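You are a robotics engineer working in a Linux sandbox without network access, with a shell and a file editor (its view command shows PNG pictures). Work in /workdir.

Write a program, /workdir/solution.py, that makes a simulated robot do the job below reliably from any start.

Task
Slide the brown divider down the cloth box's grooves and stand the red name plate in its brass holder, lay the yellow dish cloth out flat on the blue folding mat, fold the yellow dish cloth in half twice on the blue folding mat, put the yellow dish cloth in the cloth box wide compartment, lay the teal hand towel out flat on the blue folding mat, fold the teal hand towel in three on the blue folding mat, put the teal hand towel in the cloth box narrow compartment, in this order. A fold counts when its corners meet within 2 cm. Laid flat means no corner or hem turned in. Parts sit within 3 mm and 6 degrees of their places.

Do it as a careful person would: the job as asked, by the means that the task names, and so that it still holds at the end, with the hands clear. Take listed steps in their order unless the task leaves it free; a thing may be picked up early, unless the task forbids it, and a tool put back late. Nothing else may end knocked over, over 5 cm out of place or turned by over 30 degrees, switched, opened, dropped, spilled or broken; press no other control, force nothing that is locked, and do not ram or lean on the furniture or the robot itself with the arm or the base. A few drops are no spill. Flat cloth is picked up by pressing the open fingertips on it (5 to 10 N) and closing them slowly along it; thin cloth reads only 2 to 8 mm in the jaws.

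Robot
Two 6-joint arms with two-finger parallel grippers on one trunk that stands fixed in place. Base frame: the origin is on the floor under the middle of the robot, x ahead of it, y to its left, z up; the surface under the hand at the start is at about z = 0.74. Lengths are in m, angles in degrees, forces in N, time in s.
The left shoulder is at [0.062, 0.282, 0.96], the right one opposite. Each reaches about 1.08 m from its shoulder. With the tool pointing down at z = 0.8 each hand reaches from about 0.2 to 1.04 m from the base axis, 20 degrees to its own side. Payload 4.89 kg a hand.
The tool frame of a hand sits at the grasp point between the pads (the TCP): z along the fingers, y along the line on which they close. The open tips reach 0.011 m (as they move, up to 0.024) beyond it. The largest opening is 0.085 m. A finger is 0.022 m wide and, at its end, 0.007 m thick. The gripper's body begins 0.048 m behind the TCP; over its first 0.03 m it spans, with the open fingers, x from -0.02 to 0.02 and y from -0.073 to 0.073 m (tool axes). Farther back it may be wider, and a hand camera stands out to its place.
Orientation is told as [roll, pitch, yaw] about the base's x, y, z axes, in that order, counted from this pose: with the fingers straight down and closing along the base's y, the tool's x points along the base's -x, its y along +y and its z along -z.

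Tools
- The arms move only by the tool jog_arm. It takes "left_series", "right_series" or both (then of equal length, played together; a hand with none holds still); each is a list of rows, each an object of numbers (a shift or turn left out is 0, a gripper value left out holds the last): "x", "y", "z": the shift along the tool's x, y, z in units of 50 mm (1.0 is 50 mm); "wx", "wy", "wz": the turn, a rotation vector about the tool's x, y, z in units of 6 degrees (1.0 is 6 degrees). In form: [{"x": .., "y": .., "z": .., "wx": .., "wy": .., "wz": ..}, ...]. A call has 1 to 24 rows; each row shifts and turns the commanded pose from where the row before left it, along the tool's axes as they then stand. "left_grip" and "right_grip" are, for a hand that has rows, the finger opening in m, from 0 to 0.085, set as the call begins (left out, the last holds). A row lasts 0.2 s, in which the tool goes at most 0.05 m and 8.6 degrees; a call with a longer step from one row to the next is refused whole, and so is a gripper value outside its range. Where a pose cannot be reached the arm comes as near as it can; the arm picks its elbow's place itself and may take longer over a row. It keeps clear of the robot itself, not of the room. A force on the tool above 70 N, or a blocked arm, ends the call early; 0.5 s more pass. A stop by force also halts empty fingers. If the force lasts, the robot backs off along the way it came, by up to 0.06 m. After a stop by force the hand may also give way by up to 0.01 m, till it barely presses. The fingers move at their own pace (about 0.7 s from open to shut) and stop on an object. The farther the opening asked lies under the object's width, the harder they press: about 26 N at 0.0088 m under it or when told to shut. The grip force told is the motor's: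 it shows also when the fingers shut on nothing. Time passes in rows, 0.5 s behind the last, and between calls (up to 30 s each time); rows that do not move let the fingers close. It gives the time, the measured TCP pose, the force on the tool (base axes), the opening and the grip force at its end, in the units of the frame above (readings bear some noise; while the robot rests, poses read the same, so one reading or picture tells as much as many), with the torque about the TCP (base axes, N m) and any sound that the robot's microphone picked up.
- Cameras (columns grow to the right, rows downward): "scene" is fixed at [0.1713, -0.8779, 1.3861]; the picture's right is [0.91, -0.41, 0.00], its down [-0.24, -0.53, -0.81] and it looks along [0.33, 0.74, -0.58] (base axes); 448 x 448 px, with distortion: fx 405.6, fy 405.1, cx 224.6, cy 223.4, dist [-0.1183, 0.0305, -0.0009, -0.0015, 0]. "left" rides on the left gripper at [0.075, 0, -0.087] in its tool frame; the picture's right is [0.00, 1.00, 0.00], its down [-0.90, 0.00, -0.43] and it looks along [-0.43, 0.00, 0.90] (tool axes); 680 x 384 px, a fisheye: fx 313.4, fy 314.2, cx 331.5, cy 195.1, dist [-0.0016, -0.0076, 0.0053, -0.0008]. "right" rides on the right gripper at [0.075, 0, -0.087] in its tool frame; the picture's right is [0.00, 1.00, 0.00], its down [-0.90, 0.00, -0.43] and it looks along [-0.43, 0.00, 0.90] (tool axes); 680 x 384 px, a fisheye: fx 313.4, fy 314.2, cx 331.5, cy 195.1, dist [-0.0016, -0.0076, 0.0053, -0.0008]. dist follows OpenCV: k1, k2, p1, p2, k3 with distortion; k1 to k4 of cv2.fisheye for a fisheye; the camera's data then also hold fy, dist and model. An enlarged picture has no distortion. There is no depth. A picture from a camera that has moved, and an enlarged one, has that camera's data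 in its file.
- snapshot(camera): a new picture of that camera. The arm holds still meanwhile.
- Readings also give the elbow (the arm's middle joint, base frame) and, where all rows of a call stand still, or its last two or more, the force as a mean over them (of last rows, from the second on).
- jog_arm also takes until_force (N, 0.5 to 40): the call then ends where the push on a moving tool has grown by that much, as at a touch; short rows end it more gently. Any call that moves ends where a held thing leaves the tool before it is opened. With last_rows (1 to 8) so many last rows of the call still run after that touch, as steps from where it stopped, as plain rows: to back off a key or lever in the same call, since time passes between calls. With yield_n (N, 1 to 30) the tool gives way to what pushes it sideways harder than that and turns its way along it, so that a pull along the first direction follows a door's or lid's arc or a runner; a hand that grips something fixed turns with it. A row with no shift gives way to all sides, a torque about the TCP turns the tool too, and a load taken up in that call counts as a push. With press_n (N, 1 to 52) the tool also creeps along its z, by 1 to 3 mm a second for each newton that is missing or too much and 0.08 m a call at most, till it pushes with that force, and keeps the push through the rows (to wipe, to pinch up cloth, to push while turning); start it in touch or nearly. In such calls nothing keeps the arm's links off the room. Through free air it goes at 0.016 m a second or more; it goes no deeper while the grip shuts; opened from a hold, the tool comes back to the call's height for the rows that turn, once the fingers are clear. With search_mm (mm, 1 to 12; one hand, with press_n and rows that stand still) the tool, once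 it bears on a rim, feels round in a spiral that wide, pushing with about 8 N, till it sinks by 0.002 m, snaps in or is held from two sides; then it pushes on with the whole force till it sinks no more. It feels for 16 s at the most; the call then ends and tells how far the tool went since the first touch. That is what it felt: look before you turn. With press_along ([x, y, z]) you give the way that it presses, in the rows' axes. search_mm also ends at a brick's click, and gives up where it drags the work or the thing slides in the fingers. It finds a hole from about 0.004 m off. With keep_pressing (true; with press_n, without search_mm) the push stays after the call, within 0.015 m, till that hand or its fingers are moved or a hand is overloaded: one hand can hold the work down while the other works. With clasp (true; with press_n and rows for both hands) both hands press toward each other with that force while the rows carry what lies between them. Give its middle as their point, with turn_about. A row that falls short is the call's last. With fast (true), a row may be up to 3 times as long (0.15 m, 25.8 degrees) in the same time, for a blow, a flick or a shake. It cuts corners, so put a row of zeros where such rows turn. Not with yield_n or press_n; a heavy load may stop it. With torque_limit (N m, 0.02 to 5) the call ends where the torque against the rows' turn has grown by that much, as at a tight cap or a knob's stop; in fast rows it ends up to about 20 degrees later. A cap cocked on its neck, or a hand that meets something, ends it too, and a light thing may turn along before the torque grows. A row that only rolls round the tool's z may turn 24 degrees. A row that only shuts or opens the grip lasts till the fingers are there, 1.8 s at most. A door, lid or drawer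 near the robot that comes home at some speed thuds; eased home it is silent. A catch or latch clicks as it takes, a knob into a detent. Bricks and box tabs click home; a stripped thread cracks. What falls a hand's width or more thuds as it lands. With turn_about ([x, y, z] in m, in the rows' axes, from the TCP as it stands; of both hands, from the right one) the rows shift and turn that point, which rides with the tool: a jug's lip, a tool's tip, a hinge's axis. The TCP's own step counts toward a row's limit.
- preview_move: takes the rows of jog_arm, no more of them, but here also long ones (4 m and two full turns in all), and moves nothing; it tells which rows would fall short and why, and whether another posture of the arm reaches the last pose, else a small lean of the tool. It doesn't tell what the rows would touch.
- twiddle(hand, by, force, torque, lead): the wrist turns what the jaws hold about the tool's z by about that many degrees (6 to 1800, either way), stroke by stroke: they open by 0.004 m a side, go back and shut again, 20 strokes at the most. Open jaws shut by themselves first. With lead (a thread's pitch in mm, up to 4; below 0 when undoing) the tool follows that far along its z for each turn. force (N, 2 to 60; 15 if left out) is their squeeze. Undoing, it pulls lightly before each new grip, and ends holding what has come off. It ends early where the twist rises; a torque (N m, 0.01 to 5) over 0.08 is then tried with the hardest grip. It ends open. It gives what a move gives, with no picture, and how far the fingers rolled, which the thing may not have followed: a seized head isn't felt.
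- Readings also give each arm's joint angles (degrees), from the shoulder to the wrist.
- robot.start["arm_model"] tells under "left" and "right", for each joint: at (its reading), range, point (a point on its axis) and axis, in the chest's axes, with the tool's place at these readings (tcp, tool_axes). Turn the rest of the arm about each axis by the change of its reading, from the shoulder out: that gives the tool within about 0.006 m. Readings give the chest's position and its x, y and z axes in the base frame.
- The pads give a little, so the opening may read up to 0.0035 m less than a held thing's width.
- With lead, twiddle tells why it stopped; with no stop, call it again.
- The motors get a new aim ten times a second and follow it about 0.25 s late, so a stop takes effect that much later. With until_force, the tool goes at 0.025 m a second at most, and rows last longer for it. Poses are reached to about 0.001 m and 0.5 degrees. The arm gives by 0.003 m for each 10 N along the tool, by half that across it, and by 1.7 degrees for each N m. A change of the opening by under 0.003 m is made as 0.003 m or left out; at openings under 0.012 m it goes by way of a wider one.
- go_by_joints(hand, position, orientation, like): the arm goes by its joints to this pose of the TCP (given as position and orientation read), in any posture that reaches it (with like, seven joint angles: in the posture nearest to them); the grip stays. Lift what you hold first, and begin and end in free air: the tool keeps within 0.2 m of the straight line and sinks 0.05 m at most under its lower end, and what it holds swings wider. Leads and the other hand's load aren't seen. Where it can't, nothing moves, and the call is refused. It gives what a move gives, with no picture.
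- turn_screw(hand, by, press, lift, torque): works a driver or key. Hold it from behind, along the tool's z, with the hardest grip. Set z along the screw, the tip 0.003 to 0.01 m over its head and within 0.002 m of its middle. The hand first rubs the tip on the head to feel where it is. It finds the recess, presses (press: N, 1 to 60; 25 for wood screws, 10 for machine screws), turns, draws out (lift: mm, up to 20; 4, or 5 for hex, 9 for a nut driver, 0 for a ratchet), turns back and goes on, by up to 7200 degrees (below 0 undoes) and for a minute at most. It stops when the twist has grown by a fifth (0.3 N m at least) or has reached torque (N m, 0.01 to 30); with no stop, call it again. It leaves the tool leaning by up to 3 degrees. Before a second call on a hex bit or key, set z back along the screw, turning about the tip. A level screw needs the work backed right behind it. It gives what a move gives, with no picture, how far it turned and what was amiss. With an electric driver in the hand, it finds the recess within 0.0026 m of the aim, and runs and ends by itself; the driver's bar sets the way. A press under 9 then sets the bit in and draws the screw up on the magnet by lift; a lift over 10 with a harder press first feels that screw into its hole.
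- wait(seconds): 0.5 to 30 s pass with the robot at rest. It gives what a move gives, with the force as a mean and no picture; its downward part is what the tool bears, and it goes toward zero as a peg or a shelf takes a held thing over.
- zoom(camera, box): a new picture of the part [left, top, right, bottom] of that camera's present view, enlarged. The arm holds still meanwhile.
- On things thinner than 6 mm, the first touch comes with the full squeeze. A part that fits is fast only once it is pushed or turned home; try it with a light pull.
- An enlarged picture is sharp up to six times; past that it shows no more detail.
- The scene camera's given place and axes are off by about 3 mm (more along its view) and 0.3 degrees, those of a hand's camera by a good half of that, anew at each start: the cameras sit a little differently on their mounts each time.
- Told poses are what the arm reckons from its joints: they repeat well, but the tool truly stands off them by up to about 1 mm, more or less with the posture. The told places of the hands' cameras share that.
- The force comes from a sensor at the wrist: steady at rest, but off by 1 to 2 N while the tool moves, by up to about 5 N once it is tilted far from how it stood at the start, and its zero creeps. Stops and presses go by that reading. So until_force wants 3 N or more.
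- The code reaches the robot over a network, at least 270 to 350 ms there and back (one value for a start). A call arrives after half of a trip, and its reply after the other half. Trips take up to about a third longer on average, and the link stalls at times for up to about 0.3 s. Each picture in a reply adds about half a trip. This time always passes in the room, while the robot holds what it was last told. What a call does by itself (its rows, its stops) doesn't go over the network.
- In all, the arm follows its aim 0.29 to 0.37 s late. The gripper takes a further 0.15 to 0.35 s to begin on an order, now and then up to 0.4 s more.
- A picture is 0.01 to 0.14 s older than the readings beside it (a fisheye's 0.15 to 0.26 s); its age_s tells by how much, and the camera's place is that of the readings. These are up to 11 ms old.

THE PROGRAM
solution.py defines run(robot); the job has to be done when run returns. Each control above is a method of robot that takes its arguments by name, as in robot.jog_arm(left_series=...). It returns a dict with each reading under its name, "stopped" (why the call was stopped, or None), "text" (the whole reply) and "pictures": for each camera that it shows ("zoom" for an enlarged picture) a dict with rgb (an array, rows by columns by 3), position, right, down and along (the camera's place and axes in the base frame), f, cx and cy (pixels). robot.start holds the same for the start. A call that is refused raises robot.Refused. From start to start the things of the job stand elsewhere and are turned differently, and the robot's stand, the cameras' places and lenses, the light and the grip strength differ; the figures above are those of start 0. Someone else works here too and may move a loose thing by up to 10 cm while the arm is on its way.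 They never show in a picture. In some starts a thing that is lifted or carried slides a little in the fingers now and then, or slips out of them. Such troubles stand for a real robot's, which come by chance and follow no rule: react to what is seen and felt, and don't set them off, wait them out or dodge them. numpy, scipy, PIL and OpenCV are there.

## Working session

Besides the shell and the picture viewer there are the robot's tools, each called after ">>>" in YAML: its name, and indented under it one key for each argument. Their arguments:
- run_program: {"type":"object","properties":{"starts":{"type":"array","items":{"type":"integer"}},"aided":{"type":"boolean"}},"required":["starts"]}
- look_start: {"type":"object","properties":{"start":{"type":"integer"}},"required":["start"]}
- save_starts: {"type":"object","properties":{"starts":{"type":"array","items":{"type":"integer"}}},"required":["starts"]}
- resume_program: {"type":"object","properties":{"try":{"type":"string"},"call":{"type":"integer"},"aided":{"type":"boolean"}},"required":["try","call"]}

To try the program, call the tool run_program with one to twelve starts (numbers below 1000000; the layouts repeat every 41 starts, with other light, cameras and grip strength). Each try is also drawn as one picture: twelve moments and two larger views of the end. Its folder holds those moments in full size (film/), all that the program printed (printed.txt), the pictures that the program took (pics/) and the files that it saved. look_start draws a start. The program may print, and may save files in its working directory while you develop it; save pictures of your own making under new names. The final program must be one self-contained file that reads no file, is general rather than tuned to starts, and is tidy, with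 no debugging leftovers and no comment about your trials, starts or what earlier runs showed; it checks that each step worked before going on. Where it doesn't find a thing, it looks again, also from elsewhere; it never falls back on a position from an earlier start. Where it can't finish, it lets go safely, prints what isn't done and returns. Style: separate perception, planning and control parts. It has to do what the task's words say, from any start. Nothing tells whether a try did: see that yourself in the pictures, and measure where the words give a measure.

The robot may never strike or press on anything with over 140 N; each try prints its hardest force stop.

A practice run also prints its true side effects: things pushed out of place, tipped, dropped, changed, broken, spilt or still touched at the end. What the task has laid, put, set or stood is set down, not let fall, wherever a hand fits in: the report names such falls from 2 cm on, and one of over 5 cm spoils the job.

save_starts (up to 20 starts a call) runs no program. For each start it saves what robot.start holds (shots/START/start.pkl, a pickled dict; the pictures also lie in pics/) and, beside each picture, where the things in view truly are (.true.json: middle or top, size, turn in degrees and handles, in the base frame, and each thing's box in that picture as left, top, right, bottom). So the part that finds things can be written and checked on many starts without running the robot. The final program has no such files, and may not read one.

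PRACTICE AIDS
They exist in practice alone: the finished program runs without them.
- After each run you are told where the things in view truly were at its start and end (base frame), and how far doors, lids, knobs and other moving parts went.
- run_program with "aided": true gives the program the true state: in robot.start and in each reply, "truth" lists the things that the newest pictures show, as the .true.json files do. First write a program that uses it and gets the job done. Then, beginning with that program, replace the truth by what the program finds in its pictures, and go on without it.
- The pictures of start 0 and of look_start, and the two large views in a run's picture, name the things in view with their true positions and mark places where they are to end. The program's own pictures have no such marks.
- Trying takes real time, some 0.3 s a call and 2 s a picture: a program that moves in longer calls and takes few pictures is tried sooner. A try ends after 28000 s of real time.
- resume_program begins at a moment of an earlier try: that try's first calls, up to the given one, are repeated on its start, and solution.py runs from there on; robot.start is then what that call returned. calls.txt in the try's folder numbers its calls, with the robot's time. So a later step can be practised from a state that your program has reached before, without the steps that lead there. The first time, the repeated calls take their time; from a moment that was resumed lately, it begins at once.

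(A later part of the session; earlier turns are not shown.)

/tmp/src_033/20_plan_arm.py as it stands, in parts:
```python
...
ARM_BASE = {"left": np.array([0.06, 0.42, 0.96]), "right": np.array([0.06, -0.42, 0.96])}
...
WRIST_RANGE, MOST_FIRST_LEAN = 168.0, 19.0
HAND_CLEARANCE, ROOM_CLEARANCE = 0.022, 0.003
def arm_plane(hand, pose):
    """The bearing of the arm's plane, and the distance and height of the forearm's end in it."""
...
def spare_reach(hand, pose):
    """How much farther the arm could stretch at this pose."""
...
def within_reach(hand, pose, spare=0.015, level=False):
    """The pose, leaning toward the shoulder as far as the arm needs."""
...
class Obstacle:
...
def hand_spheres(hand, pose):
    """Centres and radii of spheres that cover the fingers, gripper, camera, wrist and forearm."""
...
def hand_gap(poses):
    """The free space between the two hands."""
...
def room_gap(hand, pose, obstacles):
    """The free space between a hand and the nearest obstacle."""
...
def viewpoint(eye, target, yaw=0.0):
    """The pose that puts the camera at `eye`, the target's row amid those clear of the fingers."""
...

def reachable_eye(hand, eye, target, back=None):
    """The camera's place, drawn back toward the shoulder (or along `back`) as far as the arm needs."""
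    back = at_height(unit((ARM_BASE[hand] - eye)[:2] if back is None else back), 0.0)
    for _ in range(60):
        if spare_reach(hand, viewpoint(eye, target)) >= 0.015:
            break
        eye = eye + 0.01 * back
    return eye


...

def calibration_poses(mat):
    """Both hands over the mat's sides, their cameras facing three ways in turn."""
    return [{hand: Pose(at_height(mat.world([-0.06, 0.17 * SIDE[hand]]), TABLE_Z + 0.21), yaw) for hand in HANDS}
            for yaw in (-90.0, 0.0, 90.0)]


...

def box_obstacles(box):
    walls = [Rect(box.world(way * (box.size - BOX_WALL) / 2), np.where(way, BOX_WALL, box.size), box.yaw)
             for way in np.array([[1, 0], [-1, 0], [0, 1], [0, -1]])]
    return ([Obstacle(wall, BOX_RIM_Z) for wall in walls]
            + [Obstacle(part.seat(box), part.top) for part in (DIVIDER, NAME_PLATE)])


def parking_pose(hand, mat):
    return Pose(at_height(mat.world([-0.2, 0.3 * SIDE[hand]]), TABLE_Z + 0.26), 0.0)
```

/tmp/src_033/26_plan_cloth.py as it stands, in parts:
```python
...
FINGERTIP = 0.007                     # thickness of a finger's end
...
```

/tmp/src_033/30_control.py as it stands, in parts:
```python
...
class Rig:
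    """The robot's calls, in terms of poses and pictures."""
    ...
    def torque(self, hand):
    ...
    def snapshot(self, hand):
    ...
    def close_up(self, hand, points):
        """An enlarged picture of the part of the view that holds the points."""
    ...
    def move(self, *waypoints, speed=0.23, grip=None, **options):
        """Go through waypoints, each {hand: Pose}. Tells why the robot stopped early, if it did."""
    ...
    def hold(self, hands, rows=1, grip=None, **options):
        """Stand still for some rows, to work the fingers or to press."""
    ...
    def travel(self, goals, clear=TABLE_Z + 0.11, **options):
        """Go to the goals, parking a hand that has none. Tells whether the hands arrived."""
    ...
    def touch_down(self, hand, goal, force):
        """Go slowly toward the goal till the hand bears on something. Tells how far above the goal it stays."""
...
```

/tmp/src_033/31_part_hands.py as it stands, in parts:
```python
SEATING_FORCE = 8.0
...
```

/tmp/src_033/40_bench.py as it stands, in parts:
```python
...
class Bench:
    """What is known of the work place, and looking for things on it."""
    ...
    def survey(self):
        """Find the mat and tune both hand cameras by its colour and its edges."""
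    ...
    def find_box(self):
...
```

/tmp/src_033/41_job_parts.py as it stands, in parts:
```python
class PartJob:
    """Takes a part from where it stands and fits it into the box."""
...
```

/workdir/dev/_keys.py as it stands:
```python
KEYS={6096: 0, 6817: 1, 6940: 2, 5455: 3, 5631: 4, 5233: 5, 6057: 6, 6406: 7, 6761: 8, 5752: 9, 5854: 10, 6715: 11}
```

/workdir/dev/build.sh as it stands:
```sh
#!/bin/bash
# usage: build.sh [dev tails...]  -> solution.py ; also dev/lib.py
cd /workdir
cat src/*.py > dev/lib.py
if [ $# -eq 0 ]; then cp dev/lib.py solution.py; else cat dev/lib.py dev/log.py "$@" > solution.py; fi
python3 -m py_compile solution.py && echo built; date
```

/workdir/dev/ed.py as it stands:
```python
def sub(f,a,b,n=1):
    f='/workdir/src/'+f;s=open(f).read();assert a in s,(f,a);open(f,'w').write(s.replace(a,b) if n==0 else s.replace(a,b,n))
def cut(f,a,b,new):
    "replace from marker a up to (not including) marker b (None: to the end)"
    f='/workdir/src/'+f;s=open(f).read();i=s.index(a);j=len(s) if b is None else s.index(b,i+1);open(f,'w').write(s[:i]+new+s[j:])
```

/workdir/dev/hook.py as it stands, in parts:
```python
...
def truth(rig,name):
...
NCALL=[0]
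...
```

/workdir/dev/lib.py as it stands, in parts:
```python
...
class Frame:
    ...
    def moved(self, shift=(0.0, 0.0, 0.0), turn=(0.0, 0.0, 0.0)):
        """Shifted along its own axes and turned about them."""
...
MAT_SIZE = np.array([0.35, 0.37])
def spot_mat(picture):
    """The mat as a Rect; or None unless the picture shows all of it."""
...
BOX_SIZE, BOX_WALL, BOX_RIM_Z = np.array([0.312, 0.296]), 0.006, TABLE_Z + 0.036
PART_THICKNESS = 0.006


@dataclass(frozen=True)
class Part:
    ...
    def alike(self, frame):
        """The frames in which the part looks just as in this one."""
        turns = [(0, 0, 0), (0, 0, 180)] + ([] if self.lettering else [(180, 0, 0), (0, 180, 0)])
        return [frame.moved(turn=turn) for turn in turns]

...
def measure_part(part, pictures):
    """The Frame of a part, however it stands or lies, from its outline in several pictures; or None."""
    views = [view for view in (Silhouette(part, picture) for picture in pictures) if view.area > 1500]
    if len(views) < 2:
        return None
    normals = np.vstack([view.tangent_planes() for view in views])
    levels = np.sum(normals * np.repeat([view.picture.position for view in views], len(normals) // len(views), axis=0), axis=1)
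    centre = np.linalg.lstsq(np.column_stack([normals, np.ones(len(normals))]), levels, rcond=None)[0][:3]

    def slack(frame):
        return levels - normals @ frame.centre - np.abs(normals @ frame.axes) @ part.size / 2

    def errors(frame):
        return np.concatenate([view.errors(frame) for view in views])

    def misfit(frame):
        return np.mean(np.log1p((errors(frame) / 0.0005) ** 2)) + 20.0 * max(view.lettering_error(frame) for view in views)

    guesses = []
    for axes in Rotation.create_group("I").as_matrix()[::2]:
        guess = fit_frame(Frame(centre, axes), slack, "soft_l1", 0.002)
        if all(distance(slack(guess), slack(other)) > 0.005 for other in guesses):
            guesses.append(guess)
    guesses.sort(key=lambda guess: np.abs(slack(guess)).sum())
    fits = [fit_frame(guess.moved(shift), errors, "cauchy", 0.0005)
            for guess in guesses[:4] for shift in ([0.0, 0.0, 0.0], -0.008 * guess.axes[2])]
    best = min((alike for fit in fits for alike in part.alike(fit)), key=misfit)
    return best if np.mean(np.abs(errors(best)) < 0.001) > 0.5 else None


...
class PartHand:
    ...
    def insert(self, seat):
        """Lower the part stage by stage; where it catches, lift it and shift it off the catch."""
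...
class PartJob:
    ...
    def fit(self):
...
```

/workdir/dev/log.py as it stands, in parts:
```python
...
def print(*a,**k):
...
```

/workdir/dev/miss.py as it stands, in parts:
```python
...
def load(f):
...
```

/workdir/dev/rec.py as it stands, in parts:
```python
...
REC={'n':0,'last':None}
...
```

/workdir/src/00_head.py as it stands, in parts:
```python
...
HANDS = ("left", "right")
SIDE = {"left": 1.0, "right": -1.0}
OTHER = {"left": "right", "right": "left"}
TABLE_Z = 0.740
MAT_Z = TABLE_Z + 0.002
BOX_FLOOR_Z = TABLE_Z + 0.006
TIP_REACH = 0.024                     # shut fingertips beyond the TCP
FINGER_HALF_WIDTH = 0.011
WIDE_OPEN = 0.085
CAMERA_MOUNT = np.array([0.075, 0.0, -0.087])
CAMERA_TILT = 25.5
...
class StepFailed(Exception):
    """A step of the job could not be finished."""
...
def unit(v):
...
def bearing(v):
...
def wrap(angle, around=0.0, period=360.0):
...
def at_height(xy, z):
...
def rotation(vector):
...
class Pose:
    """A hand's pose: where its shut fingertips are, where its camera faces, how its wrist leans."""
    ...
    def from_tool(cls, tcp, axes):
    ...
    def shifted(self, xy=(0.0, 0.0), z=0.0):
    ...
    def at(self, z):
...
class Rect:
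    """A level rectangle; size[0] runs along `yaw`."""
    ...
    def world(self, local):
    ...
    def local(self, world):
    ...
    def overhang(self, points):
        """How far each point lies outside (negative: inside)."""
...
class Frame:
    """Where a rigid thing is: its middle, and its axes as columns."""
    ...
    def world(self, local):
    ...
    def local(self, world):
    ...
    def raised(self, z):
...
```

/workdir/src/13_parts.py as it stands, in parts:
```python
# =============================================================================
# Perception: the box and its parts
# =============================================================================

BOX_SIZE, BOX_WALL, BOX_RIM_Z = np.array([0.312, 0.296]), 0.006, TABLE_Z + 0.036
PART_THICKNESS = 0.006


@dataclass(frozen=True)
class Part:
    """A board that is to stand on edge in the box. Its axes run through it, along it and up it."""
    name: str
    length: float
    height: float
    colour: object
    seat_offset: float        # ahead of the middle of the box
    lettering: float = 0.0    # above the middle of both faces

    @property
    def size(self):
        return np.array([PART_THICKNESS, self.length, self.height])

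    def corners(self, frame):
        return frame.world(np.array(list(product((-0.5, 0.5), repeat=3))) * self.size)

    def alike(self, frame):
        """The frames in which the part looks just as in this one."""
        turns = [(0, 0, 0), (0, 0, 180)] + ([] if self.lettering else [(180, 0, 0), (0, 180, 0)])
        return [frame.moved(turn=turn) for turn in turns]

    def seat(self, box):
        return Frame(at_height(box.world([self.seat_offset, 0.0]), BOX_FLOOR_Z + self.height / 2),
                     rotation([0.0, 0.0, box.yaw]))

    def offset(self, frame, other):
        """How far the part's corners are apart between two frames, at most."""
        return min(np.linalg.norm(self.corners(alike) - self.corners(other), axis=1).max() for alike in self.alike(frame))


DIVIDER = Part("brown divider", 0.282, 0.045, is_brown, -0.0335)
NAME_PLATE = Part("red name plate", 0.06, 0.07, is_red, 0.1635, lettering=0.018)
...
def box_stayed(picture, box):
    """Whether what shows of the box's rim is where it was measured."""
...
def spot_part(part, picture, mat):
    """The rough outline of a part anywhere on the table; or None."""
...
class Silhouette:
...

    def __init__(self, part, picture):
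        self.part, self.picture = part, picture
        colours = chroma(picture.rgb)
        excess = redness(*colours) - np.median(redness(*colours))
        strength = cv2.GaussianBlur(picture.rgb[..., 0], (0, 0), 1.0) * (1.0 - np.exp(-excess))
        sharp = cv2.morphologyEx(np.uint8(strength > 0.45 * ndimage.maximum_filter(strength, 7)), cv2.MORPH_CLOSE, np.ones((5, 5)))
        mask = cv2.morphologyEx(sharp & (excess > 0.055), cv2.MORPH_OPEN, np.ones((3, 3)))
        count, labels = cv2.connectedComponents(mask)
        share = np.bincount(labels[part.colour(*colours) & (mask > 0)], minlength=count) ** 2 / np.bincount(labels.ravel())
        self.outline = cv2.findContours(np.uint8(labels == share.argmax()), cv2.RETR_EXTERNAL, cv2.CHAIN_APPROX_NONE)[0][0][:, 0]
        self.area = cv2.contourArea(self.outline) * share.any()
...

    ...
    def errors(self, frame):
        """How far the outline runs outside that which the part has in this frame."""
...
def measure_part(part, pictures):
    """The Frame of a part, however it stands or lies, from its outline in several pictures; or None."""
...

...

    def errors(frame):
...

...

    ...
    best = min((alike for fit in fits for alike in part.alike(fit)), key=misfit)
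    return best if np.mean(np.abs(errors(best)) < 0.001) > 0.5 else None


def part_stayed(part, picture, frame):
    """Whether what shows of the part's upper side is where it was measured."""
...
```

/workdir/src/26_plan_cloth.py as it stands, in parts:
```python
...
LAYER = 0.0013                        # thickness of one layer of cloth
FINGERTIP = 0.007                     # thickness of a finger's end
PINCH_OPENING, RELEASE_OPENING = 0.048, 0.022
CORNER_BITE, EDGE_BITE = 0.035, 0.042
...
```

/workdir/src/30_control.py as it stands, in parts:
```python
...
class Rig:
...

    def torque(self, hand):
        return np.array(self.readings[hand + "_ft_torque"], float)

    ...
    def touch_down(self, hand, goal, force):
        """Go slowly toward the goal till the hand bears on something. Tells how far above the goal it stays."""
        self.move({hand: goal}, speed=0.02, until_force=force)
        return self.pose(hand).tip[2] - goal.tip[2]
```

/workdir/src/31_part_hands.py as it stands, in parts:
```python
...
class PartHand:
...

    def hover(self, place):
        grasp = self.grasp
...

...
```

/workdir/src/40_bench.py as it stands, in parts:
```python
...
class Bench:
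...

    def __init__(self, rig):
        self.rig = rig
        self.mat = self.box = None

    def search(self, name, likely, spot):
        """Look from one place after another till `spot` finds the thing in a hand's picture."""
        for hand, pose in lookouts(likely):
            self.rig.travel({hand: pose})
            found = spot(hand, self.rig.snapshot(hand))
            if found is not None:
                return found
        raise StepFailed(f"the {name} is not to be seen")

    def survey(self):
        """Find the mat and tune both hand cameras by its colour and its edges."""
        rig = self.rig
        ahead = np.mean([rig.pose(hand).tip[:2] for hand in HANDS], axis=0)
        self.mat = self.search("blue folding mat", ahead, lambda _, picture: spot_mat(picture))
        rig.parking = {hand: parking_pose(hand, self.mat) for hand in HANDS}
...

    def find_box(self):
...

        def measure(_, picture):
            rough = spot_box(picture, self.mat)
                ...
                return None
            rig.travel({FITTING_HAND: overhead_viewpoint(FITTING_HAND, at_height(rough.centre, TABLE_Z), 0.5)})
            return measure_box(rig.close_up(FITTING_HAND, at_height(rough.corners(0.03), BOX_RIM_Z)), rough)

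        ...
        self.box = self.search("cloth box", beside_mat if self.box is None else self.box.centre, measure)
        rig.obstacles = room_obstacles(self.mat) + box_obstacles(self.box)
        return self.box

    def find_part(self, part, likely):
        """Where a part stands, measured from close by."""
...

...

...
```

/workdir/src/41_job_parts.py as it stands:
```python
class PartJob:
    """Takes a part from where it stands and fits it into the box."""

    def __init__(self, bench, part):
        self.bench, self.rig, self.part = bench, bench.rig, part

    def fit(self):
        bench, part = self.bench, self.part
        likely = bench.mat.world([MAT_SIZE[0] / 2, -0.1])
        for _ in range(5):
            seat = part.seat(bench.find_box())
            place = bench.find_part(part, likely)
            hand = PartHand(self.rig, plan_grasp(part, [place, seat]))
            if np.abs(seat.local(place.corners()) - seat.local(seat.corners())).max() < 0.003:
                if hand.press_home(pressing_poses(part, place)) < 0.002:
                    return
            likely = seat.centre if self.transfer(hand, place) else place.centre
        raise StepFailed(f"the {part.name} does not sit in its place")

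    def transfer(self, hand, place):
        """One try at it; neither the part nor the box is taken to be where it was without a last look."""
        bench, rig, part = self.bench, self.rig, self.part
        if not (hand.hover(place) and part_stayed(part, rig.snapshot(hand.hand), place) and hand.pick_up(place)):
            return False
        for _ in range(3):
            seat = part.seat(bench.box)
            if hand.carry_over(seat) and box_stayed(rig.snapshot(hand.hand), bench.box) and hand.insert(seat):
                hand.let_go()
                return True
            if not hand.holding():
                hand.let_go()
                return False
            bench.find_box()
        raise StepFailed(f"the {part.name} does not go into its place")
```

```bash
cd /workdir && python3 - <<'E'
import sys;sys.path.insert(0,'dev')
from ed import *
sub('13_parts.py','''        turns = [(0, 0, 0), (0, 0, 180)] + ([] if self.lettering else [(180, 0, 0), (0, 180, 0)])
        return [frame.moved(turn=turn) for turn in turns]''','''        return [frame.moved(turn=turn) for turn in HALF_TURNS[:2 if self.lettering else 4]]''')
sub('13_parts.py','PART_THICKNESS = 0.006\n','PART_THICKNESS = 0.006\nHALF_TURNS = ((0, 0, 0), (0, 0, 180), (180, 0, 0), (0, 180, 0))\n')
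sub('13_parts.py','(alike for fit in fits for alike in part.alike(fit))','(fit.moved(turn=turn) for fit in fits for turn in HALF_TURNS)')
E
dev/build.sh >/dev/null; python3 dev/r4.py | grep ' r ' | cut -c1-70 | awk '{printf "%s | ",$0} NR%2==0{print ""}'; python3 - <<'E'
import sys,pickle,glob,time;sys.path.insert(0,'/workdir/dev')
from lib import *
for f in sorted(glob.glob('runs/033_*/parts.pkl')):
    o=pickle.load(open(f,'rb'));m=[t for t in o['looks'][0]['truth'] if t['name'].startswith('blue')][0]['top'][:2]
    print(f[9:16],((o['mat'][0]-m)*1000).round(1),round(o['mat'][2],2),((o['box'][0]-m-[0.0075,-0.35])*1000).round(1),round(o['box'][2],2),o['mount']['right'].round(1),o['mount']['left'].round(1))
E
```

```text
17 2 r d [ 0.6 -0.5  1.8] yaw 0.5 tilt 1.5/0 z [1.6 2.1] in 0.79 med - | 17 3 r d [ 0.5 -0.4  1.2] yaw -0.1 tilt 0.1/0 z [1.2 1.2] in 1.00 med  | 
19 2 r d [0.7 2.1 1.8] yaw 1.0 tilt 0.8/0 z [1.7 2. ] in 0.78 med -0.3 | 19 3 r None | 
21 2 r d [1.4 0.1 1.6] yaw 0.0 tilt 0.7/0 z [1.5 1.8] in 0.72 med -0.3 | 21 3 r d [ 1.4 -0.4  1.3] yaw -0.3 tilt 89.6/90 z [0.6 2. ] in 0.71 me | 
23 2 r d [0.2 2.4 0. ] yaw 0.2 tilt 1.7/0 z [-0.2  0.3] in 0.78 med -0 | 23 3 r d [-1.3  1.1  1.5] yaw 1.1 tilt 31.1/30 z [2. 2.] in 0.68 med - | 
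24 2 r d [0.  0.7 1.6] yaw 0.1 tilt 0.5/0 z [1.4 1.7] in 0.84 med -0.3 | 24 3 r d [-0.1  0.2  0.1] yaw 0.2 tilt 0.2/0 z [0.1 0.2] in 1.00 med - | 
25 2 r d [3.5 0.4 2.1] yaw 0.3 tilt 1.6/0 z [1.8 2.3] in 0.79 med -0.2 | 25 3 r d [2.9 0.9 1.8] yaw -0.3 tilt 122.4/122 z [1.3 2.3] in 0.82 med | 
26 2 r d [1.7 1.5 2.5] yaw -0.2 tilt 1.7/0 z [2.2 2.8] in 0.77 med -0. | 26 3 r d [1.3 0.6 2.3] yaw 0.0 tilt 106.9/106 z [1.8 2.8] in 0.94 med  | 
27 2 r d [2.8 1.3 1.7] yaw 0.9 tilt 2.6/0 z [1.2 2.2] in 0.78 med -0.3 | 27 3 r d [1.6 1.9 0.5] yaw -45.5 tilt 90.7/90 z [0.1 1. ] in 0.92 med  | 
28 2 r d [ 1.8 -0.4  1.4] yaw -0.4 tilt 0.3/0 z [1.3 1.5] in 0.70 med  | 28 3 r d [2.1 1.4 0.9] yaw -0.6 tilt 0.1/0 z [0.9 0.9] in 1.00 med -0. | 
29 2 r d [ 1.6 -0.   1. ] yaw 0.2 tilt 2.6/0 z [0.7 1.3] in 0.81 med - | 29 3 r d [ 1.4 -0.1 -0.1] yaw 0.0 tilt 90.8/90 z [-0.6  0.5] in 0.98 m | 
34 2 r d [2.1 1.7 2. ] yaw 0.2 tilt 2.2/0 z [1.7 2.2] in 0.66 med -0.1 | 34 3 r d [0.6 1.6 1.5] yaw -0.8 tilt 0.4/0 z [1.4 1.5] in 0.73 med -0. | 
start17 [ 0.1 -0.7] -0.12 [ 0.1 -0.4] -0.11 [1.9 1.2 2.9 1.7 0.5 0.4] [ 0.3  2.8 -2.8 -0.3 -0.2  0.1]
start19 [-0.1  2.3] 0.32 [1.6 2.2] 0.36 [-0.5 -0.3 -1.1 -0.6  1.7  0.3] [ 1.6  1.4 -2.9 -1.1 -1.6 -0.2]
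start20 [-0.3  1.3] -0.04 [0.8 2.2] -0.02 [ 2.1 -1.1  1.5 -1.6 -1.2  0. ] [-0.2  0.6  4.1 -1.5 -0.  -0.1]
start21 [ 1.1 -0.6] -0.07 [ 1.6 -0.1] -0.09 [ 2.2  0.7  2.1  2.1  0.2 -0. ] [ 0.3  0.3 -2.4 -0.  -0.7 -0.2]
start23 [-1.6  0.5] 0.21 [-0.4  0.8] 0.23 [-0.2  2.  -0.9 -0.2  0.7  0.3] [-0.   3.4 -3.4 -0.6 -1.  -0.1]
start24 [-0.3  0.3] 0.01 [-0.7  0.6] 0.02 [ 0.7 -0.1 -0.1  1.3 -1.1 -0.2] [2.  3.8 1.1 1.2 0.9 0.5]
start25 [2.5 0.3] -0.01 [2.7 0.5] -0.02 [ 0.4  0.   5.3  1.7 -0.3 -0.3] [-2.4  2.9 -5.1  0.3 -2.5 -0.5]
start26 [1.  0.5] -0.06 [1.2 1.4] -0.03 [-0.   0.5  0.3  1.8  0.7  0.5] [-0.9  0.7  0.1  0.4 -0.1 -0.1]
start27 [1.1 0.7] -0.09 [1.3 1.3] -0.07 [ 1.1  0.6 -1.7  1.4 -0.4 -0.1] [ 0.3  1.7 -2.1  3.4 -2.7 -0.2]
start28 [1.9 0.2] -0.2 [1.4 0.7] -0.17 [ 1.3 -2.4  0.3 -0.8  0.7  0.2] [ 0.9  0.9 -5.4 -0.9 -0.3  0. ]
start29 [-0.7 -0.8] 0.18 [ 0.4 -0.3] 0.22 [ 1.3  1.7 -1.6  0.7 -1.4 -0.2] [-0.1  1.5 -2.6  0.   2.   0.2]
start34 [1.1 0.9] -0.19 [1.1 0.9] -0.17 [ 1.   1.1  3.3 -0.3  1.7  0.5] [-0.1  2.   0.   1.8  1.4  0.2]
```

```bash
cd /workdir && python3 - <<'E'
import sys;sys.path.insert(0,'dev')
from ed import *
sub('13_parts.py','''    return best if np.mean(np.abs(errors(best)) < 0.001) > 0.5 else None
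''','''    return best if np.mean(np.abs(errors(best)) < 0.0015) > 0.5 else None


def set_upright(frame):
    """The frame without a tilt that is too small to be told from none."""
    up = frame.axes[2] * np.sign(frame.axes[2, 2])
    return frame.moved(turn=np.degrees([-up[1], up[0], 0.0])) if abs(up[0]) < 0.06 and abs(up[1]) < 0.02 else frame
''')
sub('13_parts.py','''    def offset(self, frame, other):
        """How far the part's corners are apart between two frames, at most."""
        return min(np.linalg.norm(self.corners(alike) - self.corners(other), axis=1).max() for alike in self.alike(frame))
''','''    def offset(self, frame, other):
        """How far the part's corners are apart between two frames, seen from above."""
        return min(np.linalg.norm((self.corners(alike) - self.corners(other))[:, :2], axis=1).max()
                   for alike in self.alike(frame))
''')
cut('20_plan_arm.py','def reachable_eye','def calibration_poses','''def reachable_eye(hand, eye, target, obstacles):
    """The camera's place, drawn back toward the shoulder as far as the arm and the room ask."""
    back = at_height(unit((ARM_BASE[hand] - eye)[:2]), 0.0)
    for _ in range(60):
        pose = viewpoint(eye, target)
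        if spare_reach(hand, pose) >= 0.015 and room_gap(hand, replace(pose, opening=WIDE_OPEN), obstacles) > 0.0:
            break
        eye = eye + 0.01 * back
    return eye


def overhead_viewpoint(hand, target, height, obstacles, back=0.02):
    return viewpoint(reachable_eye(hand, target + [-back, 0.0, height], target, obstacles), target)


def stereo_viewpoints(hand, region, z, obstacles, spread=0.2):
    """Three camera places over a region, not in one line, as near to overhead as the arm reaches."""
    target = at_height((region.min(axis=0) + region.max(axis=0)) / 2, z)
    height = float(np.clip(1.32 * np.ptp(region[:, 0]), 0.27, 0.54))
    eye = reachable_eye(hand, target + [0.0, 0.0, height], target, obstacles)
    offsets = spread * height * np.array([[0, 0, 0], [-0.3, SIDE[hand], 0], [-1, 0.1 * SIDE[hand], 0]])
    return [viewpoint(reachable_eye(hand, eye + offset, target, obstacles), target) for offset in offsets]


def nearer_hand(xy):
    return "left" if xy[1] > 0.0 else "right"


def lookouts(likely, obstacles, height, back):
    """Hands and poses from which to search the table, beginning with the likely place."""
    for xy in (likely, (0.62, 0.1), (0.62, -0.2), (0.62, -0.45), (0.85, -0.3), (0.85, 0.02), (0.6, 0.3), (0.48, 0.02)):
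        yield nearer_hand(xy), overhead_viewpoint(nearer_hand(xy), at_height(xy, TABLE_Z), height, obstacles, back)


''')
cut('20_plan_arm.py','def box_obstacles','def parking_pose','''def box_obstacles(box, parts):
    """The walls of the box and the parts that sit in it."""
    walls = [Rect(box.world(way * (box.size - BOX_WALL) / 2), np.where(way, BOX_WALL, box.size), box.yaw)
             for way in np.array([[1, 0], [-1, 0], [0, 1], [0, -1]])]
    return ([Obstacle(wall, BOX_RIM_Z) for wall in walls]
            + [Obstacle(Rect(part.seat(box).centre[:2], part.size[:2], box.yaw), BOX_FLOOR_Z + part.height) for part in parts])


''')
open('src/22_plan_parts.py','w').write('''# =============================================================================
# Planning: the divider and the name plate
# =============================================================================

FITTING_HAND = "right"
GRIP_DEPTH, MOST_LEAN = 0.021, 52.0


@dataclass
class Grasp:
    """A hand's hold on a part: its shut fingertips and its axes in the part's frame, and the width it takes."""
    hand: str
    tip: np.ndarray
    axes: np.ndarray
    width: float

    @property
    def opening(self):
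        return self.width + 0.014

    def pose(self, frame, back=0.0):
        axes = frame.axes @ self.axes
        pose = Pose.from_tool(frame.world(self.tip) - (TIP_REACH + back) * axes[:, 2], axes)
        return replace(pose, yaw=wrap(pose.yaw, around=arm_plane(self.hand, pose)[0]), opening=self.opening)

    def lean(self, frame):
        return np.degrees(np.arccos(np.clip(-frame.axes[2] @ self.axes[:, 2], -1.0, 1.0)))

    def kept_above(self, frame, floor):
        """Drawn back so far that no corner of a fingertip is under the floor."""
        rises = frame.axes[2] @ self.axes
        shortening = 0.013 * (self.width / WIDE_OPEN) ** 2.3
        lowest = frame.world(self.tip)[2] - shortening * rises[2] - FINGER_HALF_WIDTH * abs(rises[0])
        lowest -= (self.width / 2 + FINGERTIP) * abs(rises[1])
        return replace(self, tip=self.tip + max(floor - lowest, 0.0) / rises[2] * self.axes[:, 2])


@dataclass
class Leg:
    """One hand takes a part from one frame to another."""
    grasp: Grasp
    start: Frame
    goal: Frame


def possible_grasps(part, hands):
    """Grasps across each size of the part that fits the jaws, from all round; each with its handicap."""
    places = (0.0, -0.04, 0.04, -0.08, 0.08) if part.length > 0.2 else (0.0,)
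    for axis, angle in product(np.flatnonzero(part.size < WIDE_OPEN - 0.014), range(0, 360, 5)):
        closing = np.eye(3)[axis]
        fingers = rotation(angle * closing) @ np.eye(3)[axis - 1]
        beyond = GRIP_DEPTH - np.min((part.size / 2 - [0.0, 0.0, 0.6 * part.lettering]) / np.abs(fingers).clip(1e-6))
        for hand, along, sign in product(hands, places, (1, -1)):
            tip = [0.0, along, 0.6 * part.lettering] + beyond * fingers
            axes = np.column_stack([sign * np.cross(closing, fingers), sign * closing, fingers])
            yield Grasp(hand, tip, axes, part.size[axis]), 200 * abs(along) + 20 * (hand != FITTING_HAND) + 30 * part.size[axis]


def can_hold(part, grasp, frame, obstacles):
    """Whether the hand reaches the part in this frame, with room for itself and for lifting it."""
    poses = [grasp.pose(frame), grasp.pose(frame, back=0.04), grasp.pose(frame.raised(0.045))]
    centres, radii = hand_spheres(grasp.hand, poses[0])
    from_part = np.linalg.norm((np.abs(frame.local(centres)) - part.size / 2).clip(0), axis=1) - radii
    return (from_part[radii > 0.018].min() > ROOM_CLEARANCE
            and all(spare_reach(grasp.hand, pose) > 0.008 and room_gap(grasp.hand, pose, obstacles) > 0.0
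                    and abs(pose.yaw - arm_plane(grasp.hand, pose)[0]) < WRIST_RANGE for pose in poses))


def plan_leg(part, start, goal, hands, obstacles, taker=None):
    """The Leg with the most upright grasp that works at both ends and leaves room for a taker; or None."""
    options = [(np.hypot(grasp.lean(start), grasp.lean(end)) + handicap - np.trace(start.axes.T @ end.axes), grasp, end)
               for grasp, handicap in possible_grasps(part, hands) if grasp.lean(start) < MOST_LEAN
               for end in part.alike(goal) if grasp.lean(end) < MOST_LEAN]
    floor = max(part.corners(start)[:, 2].min() - 0.002, TABLE_Z)
    beside = {taker.grasp.hand: taker.grasp.pose(taker.start)} if taker else {}
    for _, grasp, end in sorted(options, key=lambda option: option[0]):
        grasp = grasp.kept_above(start, floor)
        if (can_hold(part, grasp, start, obstacles) and can_hold(part, grasp, end, obstacles)
                and hand_gap({grasp.hand: grasp.pose(end), **beside}) > 2 * HAND_CLEARANCE):
            return Leg(grasp, start, end)
    return None


def lying_on(mat, part):
    """The part flat on the mat, its top toward the robot."""
    return Frame(at_height(mat.world([0.0, -0.02]), MAT_Z + PART_THICKNESS / 2), rotation([0.0, -90.0, 0.0]))


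def plan_fitting(part, place, seat, mat, obstacles):
    """Legs to the seat: one, or two if a long part has to change hands to be turned up; none if neither works."""
    direct = plan_leg(part, place, seat, HANDS, obstacles)
    if direct or part.length < 0.2:
        return [direct] if direct else []
    between_hands = Frame(at_height(mat.world([-0.03, 0.0]), TABLE_Z + 0.13), rotation([45, 0, 0]) @ rotation([0, 0, 90]))
    second = plan_leg(part, between_hands, seat, [FITTING_HAND], obstacles)
    first = second and plan_leg(part, place, between_hands, [OTHER[FITTING_HAND]], obstacles, second)
    return [first, second] if first else []


def carrying_frames(part, start, goal, obstacles):
    """The part raised over both ends of its way: just clear of what stands between, higher if it is to be turned."""
    way = np.linspace(start.centre, goal.centre, 20)
    level = max([BOX_RIM_Z] + [obstacle.top for obstacle in obstacles if obstacle.top < TABLE_Z + 0.1
                               and obstacle.footprint.overhang(way).min() < part.length / 2 + 0.02]) + 0.012
    if np.trace(start.axes.T @ goal.axes) < 2.7:
        level += 0.06
    return [frame.raised(max(level - part.corners(frame)[:, 2].min(), 0.0)) for frame in (start, goal)]


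def pressing_poses(part, seat):
    """Shut fingertips on the part's top edge: near both ends of a long part, on the middle of a short one."""
    places = (-0.3, 0.3) if part.length > 0.2 else (0.0,)
    return [within_reach(FITTING_HAND, Pose(seat.world([0.0, share, 0.5] * part.size), bearing(seat.axes[:, 0])), spare=0.008)
            for share in places]


''')
sub('22_plan_parts.py','def lying_on(mat, part):\n    """The part flat','def lying_on(mat):\n    """A part flat')
sub('26_plan_cloth.py',"FINGERTIP = 0.007                     # thickness of a finger's end\n",'')
sub('00_head.py','FINGER_HALF_WIDTH = 0.011\n',"FINGER_HALF_WIDTH = 0.011\nFINGERTIP = 0.007                     # thickness of a finger's end\n")
open('src/31_part_hands.py','w').write('''SEATING_FORCE = 9.0


class PartHand:
    """Picking up a part, carrying it and feeling it into its seat."""

    def __init__(self, rig, grasp):
        self.rig, self.grasp, self.hand = rig, grasp, grasp.hand

    def holding(self):
        return -0.0042 < self.rig.opening(self.hand) - self.grasp.width < 0.003

    def held_frame(self):
        pose = self.rig.pose(self.hand)
        axes = pose.axes @ self.grasp.axes.T
        return Frame(pose.tip - axes @ self.grasp.tip, axes)

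    def found_at(self, frame):
        """Take note of how the part truly sits in the fingers."""
        pose = self.rig.pose(self.hand)
        self.grasp = replace(self.grasp, tip=frame.local(pose.tip), axes=frame.axes.T @ pose.axes)

    def hover(self, frame, **others):
        pose = self.grasp.pose(frame, back=0.04)
        return self.rig.travel({self.hand: pose, **others}, grip={self.hand: self.grasp.opening})

    def grip(self, frame):
        """From hovering, take hold of the part. Tells whether it is held."""
        if self.rig.touch_down(self.hand, self.grasp.pose(frame), 5.0) < 0.008:
            self.rig.hold([self.hand], grip=max(self.grasp.width - 0.015, 0.0))
        return self.holding()

    def carry(self, frame, speed=0.2):
        goal = within_reach(self.hand, self.grasp.pose(frame), spare=0.004)
        return not self.rig.move({self.hand: goal}, speed=speed) and self.holding()

    def set_down(self, frame):
        self.carry(frame.raised(0.012), speed=0.1)
        self.rig.touch_down(self.hand, self.grasp.pose(frame.raised(-0.002)), 4.0)

    def feel_in(self, aim):
        """Lower the part past the rim in stages. Tells None if it went in; else the twist of what it caught on."""
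        rig, hand = self.rig, self.hand
        rim = BOX_RIM_Z - BOX_FLOOR_Z
        self.carry(aim.raised(rim + 0.012), speed=0.1)
        free = rig.steady_torque(hand)
        for depth, force in ((0.0035, 4.0), (0.010, SEATING_FORCE), (0.018, SEATING_FORCE)):
            short = rig.touch_down(hand, self.grasp.pose(aim.raised(rim - depth)), force)
            twist = (rig.steady_torque(hand) - free) @ aim.axes[:, 0]
            if short > 0.0027 or abs(twist) > 0.15:
                return twist
        rig.touch_down(hand, self.grasp.pose(aim.raised(-0.004)), SEATING_FORCE)
        return None

    def insert(self, seat):
        """Feel the part into its seat, shifting it away from where it catches. Tells whether it went in."""
        away = None
        for across, along in ((0, 0), (0, 1.4), (0, -1.4), (0, 2.8), (-3.5, 0), (3.5, 0), (0, -2.8), (0, 4.2)):
            twist = self.feel_in(seat.moved(np.array([across, along * (away or 0.0), 0.0]) / 1000.0))
            if twist is None or not self.holding():
                return self.holding()
            away = away or -np.copysign(1.0, twist)
        self.carry(seat.raised(BOX_RIM_Z - BOX_FLOOR_Z + 0.03), speed=0.1)
        return False

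    def let_go(self):
        self.rig.hold([self.hand], grip=self.grasp.opening)
        self.rig.move({self.hand: self.grasp.pose(self.held_frame(), back=0.04)}, speed=0.08)


def press_home(rig, poses):
    """Push on a part's top edge. Tells how far above the poses it was felt at most."""
    heights = []
    for pose in poses:
        rig.travel({FITTING_HAND: pose.shifted(z=0.03)}, clear=pose.tip[2] + 0.03, grip=0.0)
        heights.append(rig.touch_down(FITTING_HAND, pose.shifted(z=-0.005), SEATING_FORCE) - 0.005)
    return max(heights)


''')
sub('30_control.py','''    def torque(self, hand):
        return''','''    def steady_torque(self, hand):
        self.hold([hand], rows=2)
        return''')
sub('30_control.py','''Tells how far above the goal it stays."""
        self.move({hand: goal}, speed=0.02, until_force=force)
        return self.pose(hand).tip[2] - goal.tip[2]''','''Tells how far short of the goal it stays."""
        way = unit(goal.tip - self.pose(hand).tip)
        self.move({hand: goal}, speed=0.02, until_force=force)
        return (goal.tip - self.pose(hand).tip) @ way''')
cut('40_bench.py','    def __init__','    def survey','''    def __init__(self, rig):
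        self.rig = rig
        self.mat = self.box = None
        self.fitted = []

    def search(self, name, likely, spot, height=0.52, back=0.02):
        """Look from one place after another till `spot` finds the thing in a hand's picture."""
        for hand, pose in lookouts(likely, self.rig.obstacles, height, back):
            self.rig.travel({hand: pose})
            found = spot(self.rig.snapshot(hand))
            if found is not None:
                return found
        raise StepFailed(f"the {name} is not to be seen")

''')
sub('40_bench.py','lambda _, picture: spot_mat(picture)','spot_mat')
sub('40_bench.py','def measure(_, picture):','def measure(picture):',0)
sub('40_bench.py','''            rig.travel({FITTING_HAND: overhead_viewpoint(FITTING_HAND, at_height(rough.centre, TABLE_Z), 0.5)})''','''            rig.travel({FITTING_HAND: overhead_viewpoint(FITTING_HAND, at_height(rough.centre, TABLE_Z), 0.5, rig.obstacles)})''')
sub('40_bench.py','box_obstacles(self.box)','box_obstacles(self.box, self.fitted)')
cut('40_bench.py','    def find_part',None,'''    def gauge_part(self, part, hand, points, **others):
        """Measure a part that lies within the points, from three sides."""
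        pictures = []
        for view in stereo_viewpoints(hand, points[:, :2], points[:, 2].mean(), self.rig.obstacles, spread=0.45):
            self.rig.travel({hand: view, **others})
            pictures.append(self.rig.close_up(hand, points))
        return measure_part(part, pictures)

    def find_part(self, part, likely):
        """Where a part stands or lies."""
        def measure(picture):
            rough = spot_part(part, picture, self.mat)
            if rough is None:
                return None
            region = Rect.around(rough).corners(0.035)
            hand = FITTING_HAND if self.mat.local(rough)[:, 1].mean() < 0.12 else OTHER[FITTING_HAND]
            return self.gauge_part(part, hand, np.vstack([at_height(region, TABLE_Z), at_height(region, TABLE_Z + 0.06)]))

        return set_upright(self.search(part.name, likely, measure, height=0.42, back=0.2))


''')
open('src/41_job_parts.py','w').write('''class PartJob:
    """Takes a part from wherever it stands or has fallen and fits it into the box."""

    def __init__(self, bench, part):
        self.bench, self.rig, self.part = bench, bench.rig, part
        self.likely = bench.mat.world([0.6 * MAT_SIZE[0], -0.1])

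    def fit(self):
        bench, rig, part = self.bench, self.rig, self.part
        for _ in range(9):
            seat = part.seat(bench.find_box())
            place = bench.find_part(part, self.likely)
            self.likely = place.centre[:2]
            started = part.offset(place, seat) < 0.006 and part.corners(place)[:, 2].max() < BOX_FLOOR_Z + part.height + 0.02
            if started and press_home(rig, pressing_poses(part, seat)) < 0.002:
                bench.fitted.append(part)
                return
            legs = plan_fitting(part, place, seat, bench.mat, rig.obstacles)
            if legs:
                self.bring_to_seat(legs)
            else:
                self.lay_on_mat(place)
        raise StepFailed(f"the {part.name} does not sit in its place")

    def carry(self, hand, goal):
        """Lift the held part and bring it over the goal. Tells whether it is still held."""
        lifted, over = carrying_frames(self.part, hand.held_frame(), goal, self.rig.obstacles)
        arrived = hand.carry(lifted, speed=0.1) and hand.carry(over)
        self.likely = hand.held_frame().centre[:2]
        return arrived

    def fetch(self, leg):
        """Pick the part up, after a last look at it, and carry it over the leg's goal. Tells the hand; or None."""
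        hand = PartHand(self.rig, leg.grasp)
        if not (hand.hover(leg.start) and part_stayed(self.part, self.rig.snapshot(hand.hand), leg.start)):
            return None
        if hand.grip(leg.start) and self.carry(hand, leg.goal):
            return hand
        self.give_up(hand)
        return None

    def give_up(self, hand):
        """Let go; what is still held is first lowered till it rests on something."""
        if hand.holding():
            self.rig.touch_down(hand.hand, self.rig.pose(hand.hand).at(TABLE_Z), 4.0)
        hand.let_go()

    def lay_on_mat(self, place):
        """Move a part that cannot go straight to its seat to where it is easy to take."""
        leg = plan_leg(self.part, place, lying_on(self.bench.mat), HANDS, self.rig.obstacles)
        if leg is None:
            raise StepFailed(f"the {self.part.name} lies where no hand can take it")
        hand = self.fetch(leg)
        if hand:
            hand.set_down(leg.goal)
            hand.let_go()

    def change_hands(self, giver, leg):
        """The other hand takes the part and carries it over the leg's goal. Tells that hand; or None."""
        rig, taker = self.rig, PartHand(self.rig, leg.grasp)
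        if not (taker.hover(leg.start, **{giver.hand: rig.pose(giver.hand)}) and taker.grip(leg.start)):
            giver, taker = taker, giver
        giver.let_go()
        rig.travel({taker.hand: rig.pose(taker.hand)})
        if taker.hand == leg.grasp.hand and self.carry(taker, leg.goal):
            return taker
        self.give_up(taker)
        return None

    def check_hold(self, hand):
        """Show the held part to the other hand's camera, in case it has slid in the fingers."""
        held = hand.held_frame()
        if self.carry(hand, Frame(at_height(self.bench.mat.world([0.0, -0.1]), held.centre[2]), held.axes)):
            held = hand.held_frame()
            around = held.world(np.array(list(product((-1, 1), repeat=3))) * (self.part.size / 2 + 0.02))
            seen = self.bench.gauge_held(self.part, hand.hand, around)
            if seen is not None:
                hand.found_at(max(self.part.alike(seen), key=lambda frame: np.trace(frame.axes.T @ held.axes)))

    def bring_to_seat(self, legs):
        bench, part = self.bench, self.part
        hand = self.fetch(legs[0])
        if hand and len(legs) > 1:
            hand = self.change_hands(hand, legs[1])
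        if hand is None:
            return
        seat = legs[-1].goal
        for _ in range(2):
            if box_stayed(self.rig.snapshot(hand.hand), bench.box):
                break
            seat = max(part.alike(part.seat(bench.find_box())), key=lambda frame: np.trace(frame.axes.T @ seat.axes))
            self.carry(hand, seat)
        if hand.holding() and hand.insert(seat):
            hand.let_go()
            return
        if hand.holding():
            self.carry(hand, Frame(lying_on(bench.mat).centre, seat.axes))
        self.give_up(hand)


''')
cut('41_job_parts.py','    def check_hold','    def bring_to_seat','')
cut('31_part_hands.py','    def found_at','    def hover','')
E
cat > dev/t18.py <<'E'
def _logged(n):
    f=globals()[n]
    def g(*a,**k):
        r=f(*a,**k);s=r
        if isinstance(r,Rect): s=(r.centre.round(4),round(r.yaw,2))
        elif isinstance(r,Frame): s=(r.centre.round(4),r.axes[:,2].round(2),round(bearing(r.axes[:,1]),1),{k:v for k,v in (truth(REC['rig'],a[0].name) or {}).items() if k in('centre','yaw','tilt')})
        elif isinstance(r,Leg): s=(r.grasp.hand,r.grasp.width,r.grasp.tip.round(3),round(r.grasp.lean(r.start)),round(r.grasp.lean(r.goal)))
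        elif isinstance(r,np.ndarray): s=r.mean(0).round(3)
        print('SEE',NCALL[0],n,getattr(a[0],'name','')[:5],s)
        if (r is None or r is False or r is np.False_) and n!='plan_leg':
            ps=[p for p in a if isinstance(p,Picture)] or a[1];pickle.dump((n,ps[0].data,{h:(REC['rig'].cast[h],REC['rig'].mount[h]) for h in HANDS},[(q.centre,q.size,q.yaw) for q in a if isinstance(q,Rect)],[p.data for p in ps]),open('miss%03d.pkl'%NCALL[0],'wb'))
        return r
    globals()[n]=g
for _n in 'spot_mat spot_box measure_box box_stayed spot_part measure_part part_stayed plan_leg press_home'.split(): _logged(_n)
_fi=PartHand.feel_in
def _fi2(self,aim):
    r=_fi(self,aim);print('FEEL',NCALL[0],aim.centre.round(4),r);return r
PartHand.feel_in=_fi2
E
cat > dev/t20.py <<'E'
# rigid parts with one deliberate drop each
DROP={}
_c=PartJob.carry
def _c2(self,hand,goal):
    s=DROP.pop(self.part.name,None)
    if s is None: return _c(self,hand,goal)
    lifted,over=carrying_frames(self.part,hand.held_frame(),goal,self.rig.obstacles)
    hand.carry(lifted,0.1);hand.carry(Frame(lifted.centre+s[0]*(over.centre-lifted.centre),lifted.axes).moved(turn=(0,s[1],0)));print('DROP',s);hand.let_go();self.likely=hand.held_frame().centre[:2]
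    return False
PartJob.carry=_c2
@guarded
def run(robot):
    rig=Rig(robot);bench=Bench(rig);bench.survey()
    key=KEYS.get(round(robot.start['left_position'][0]*1e4),0)
    for k,part in enumerate((DIVIDER,NAME_PLATE)):
        if key<NDROP: DROP[part.name]=([0.05,0.15,0.3,0.4,0.5,0.6,0.7,0.8,0.9,0.96,0.985,1.0][(key+SEED+5*k)%12],[0,20,-20][(key+k+SEED)%3])
        try: PartJob(bench,part).fit();print('DONE',part.name);_b.print('DONE',NCALL[0])
        except StepFailed as e: print('FAILED',e);_b.print(e)
    rig.travel({})
E
python3 dev/keys.py 24 34 19 20 21 23 25 26 27 28 29 17; echo "NDROP=12;SEED=0" >> dev/_keys.py; dev/b.sh dev/_keys.py dev/t18.py dev/t20.py
```

```text
built
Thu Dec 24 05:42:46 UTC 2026
```

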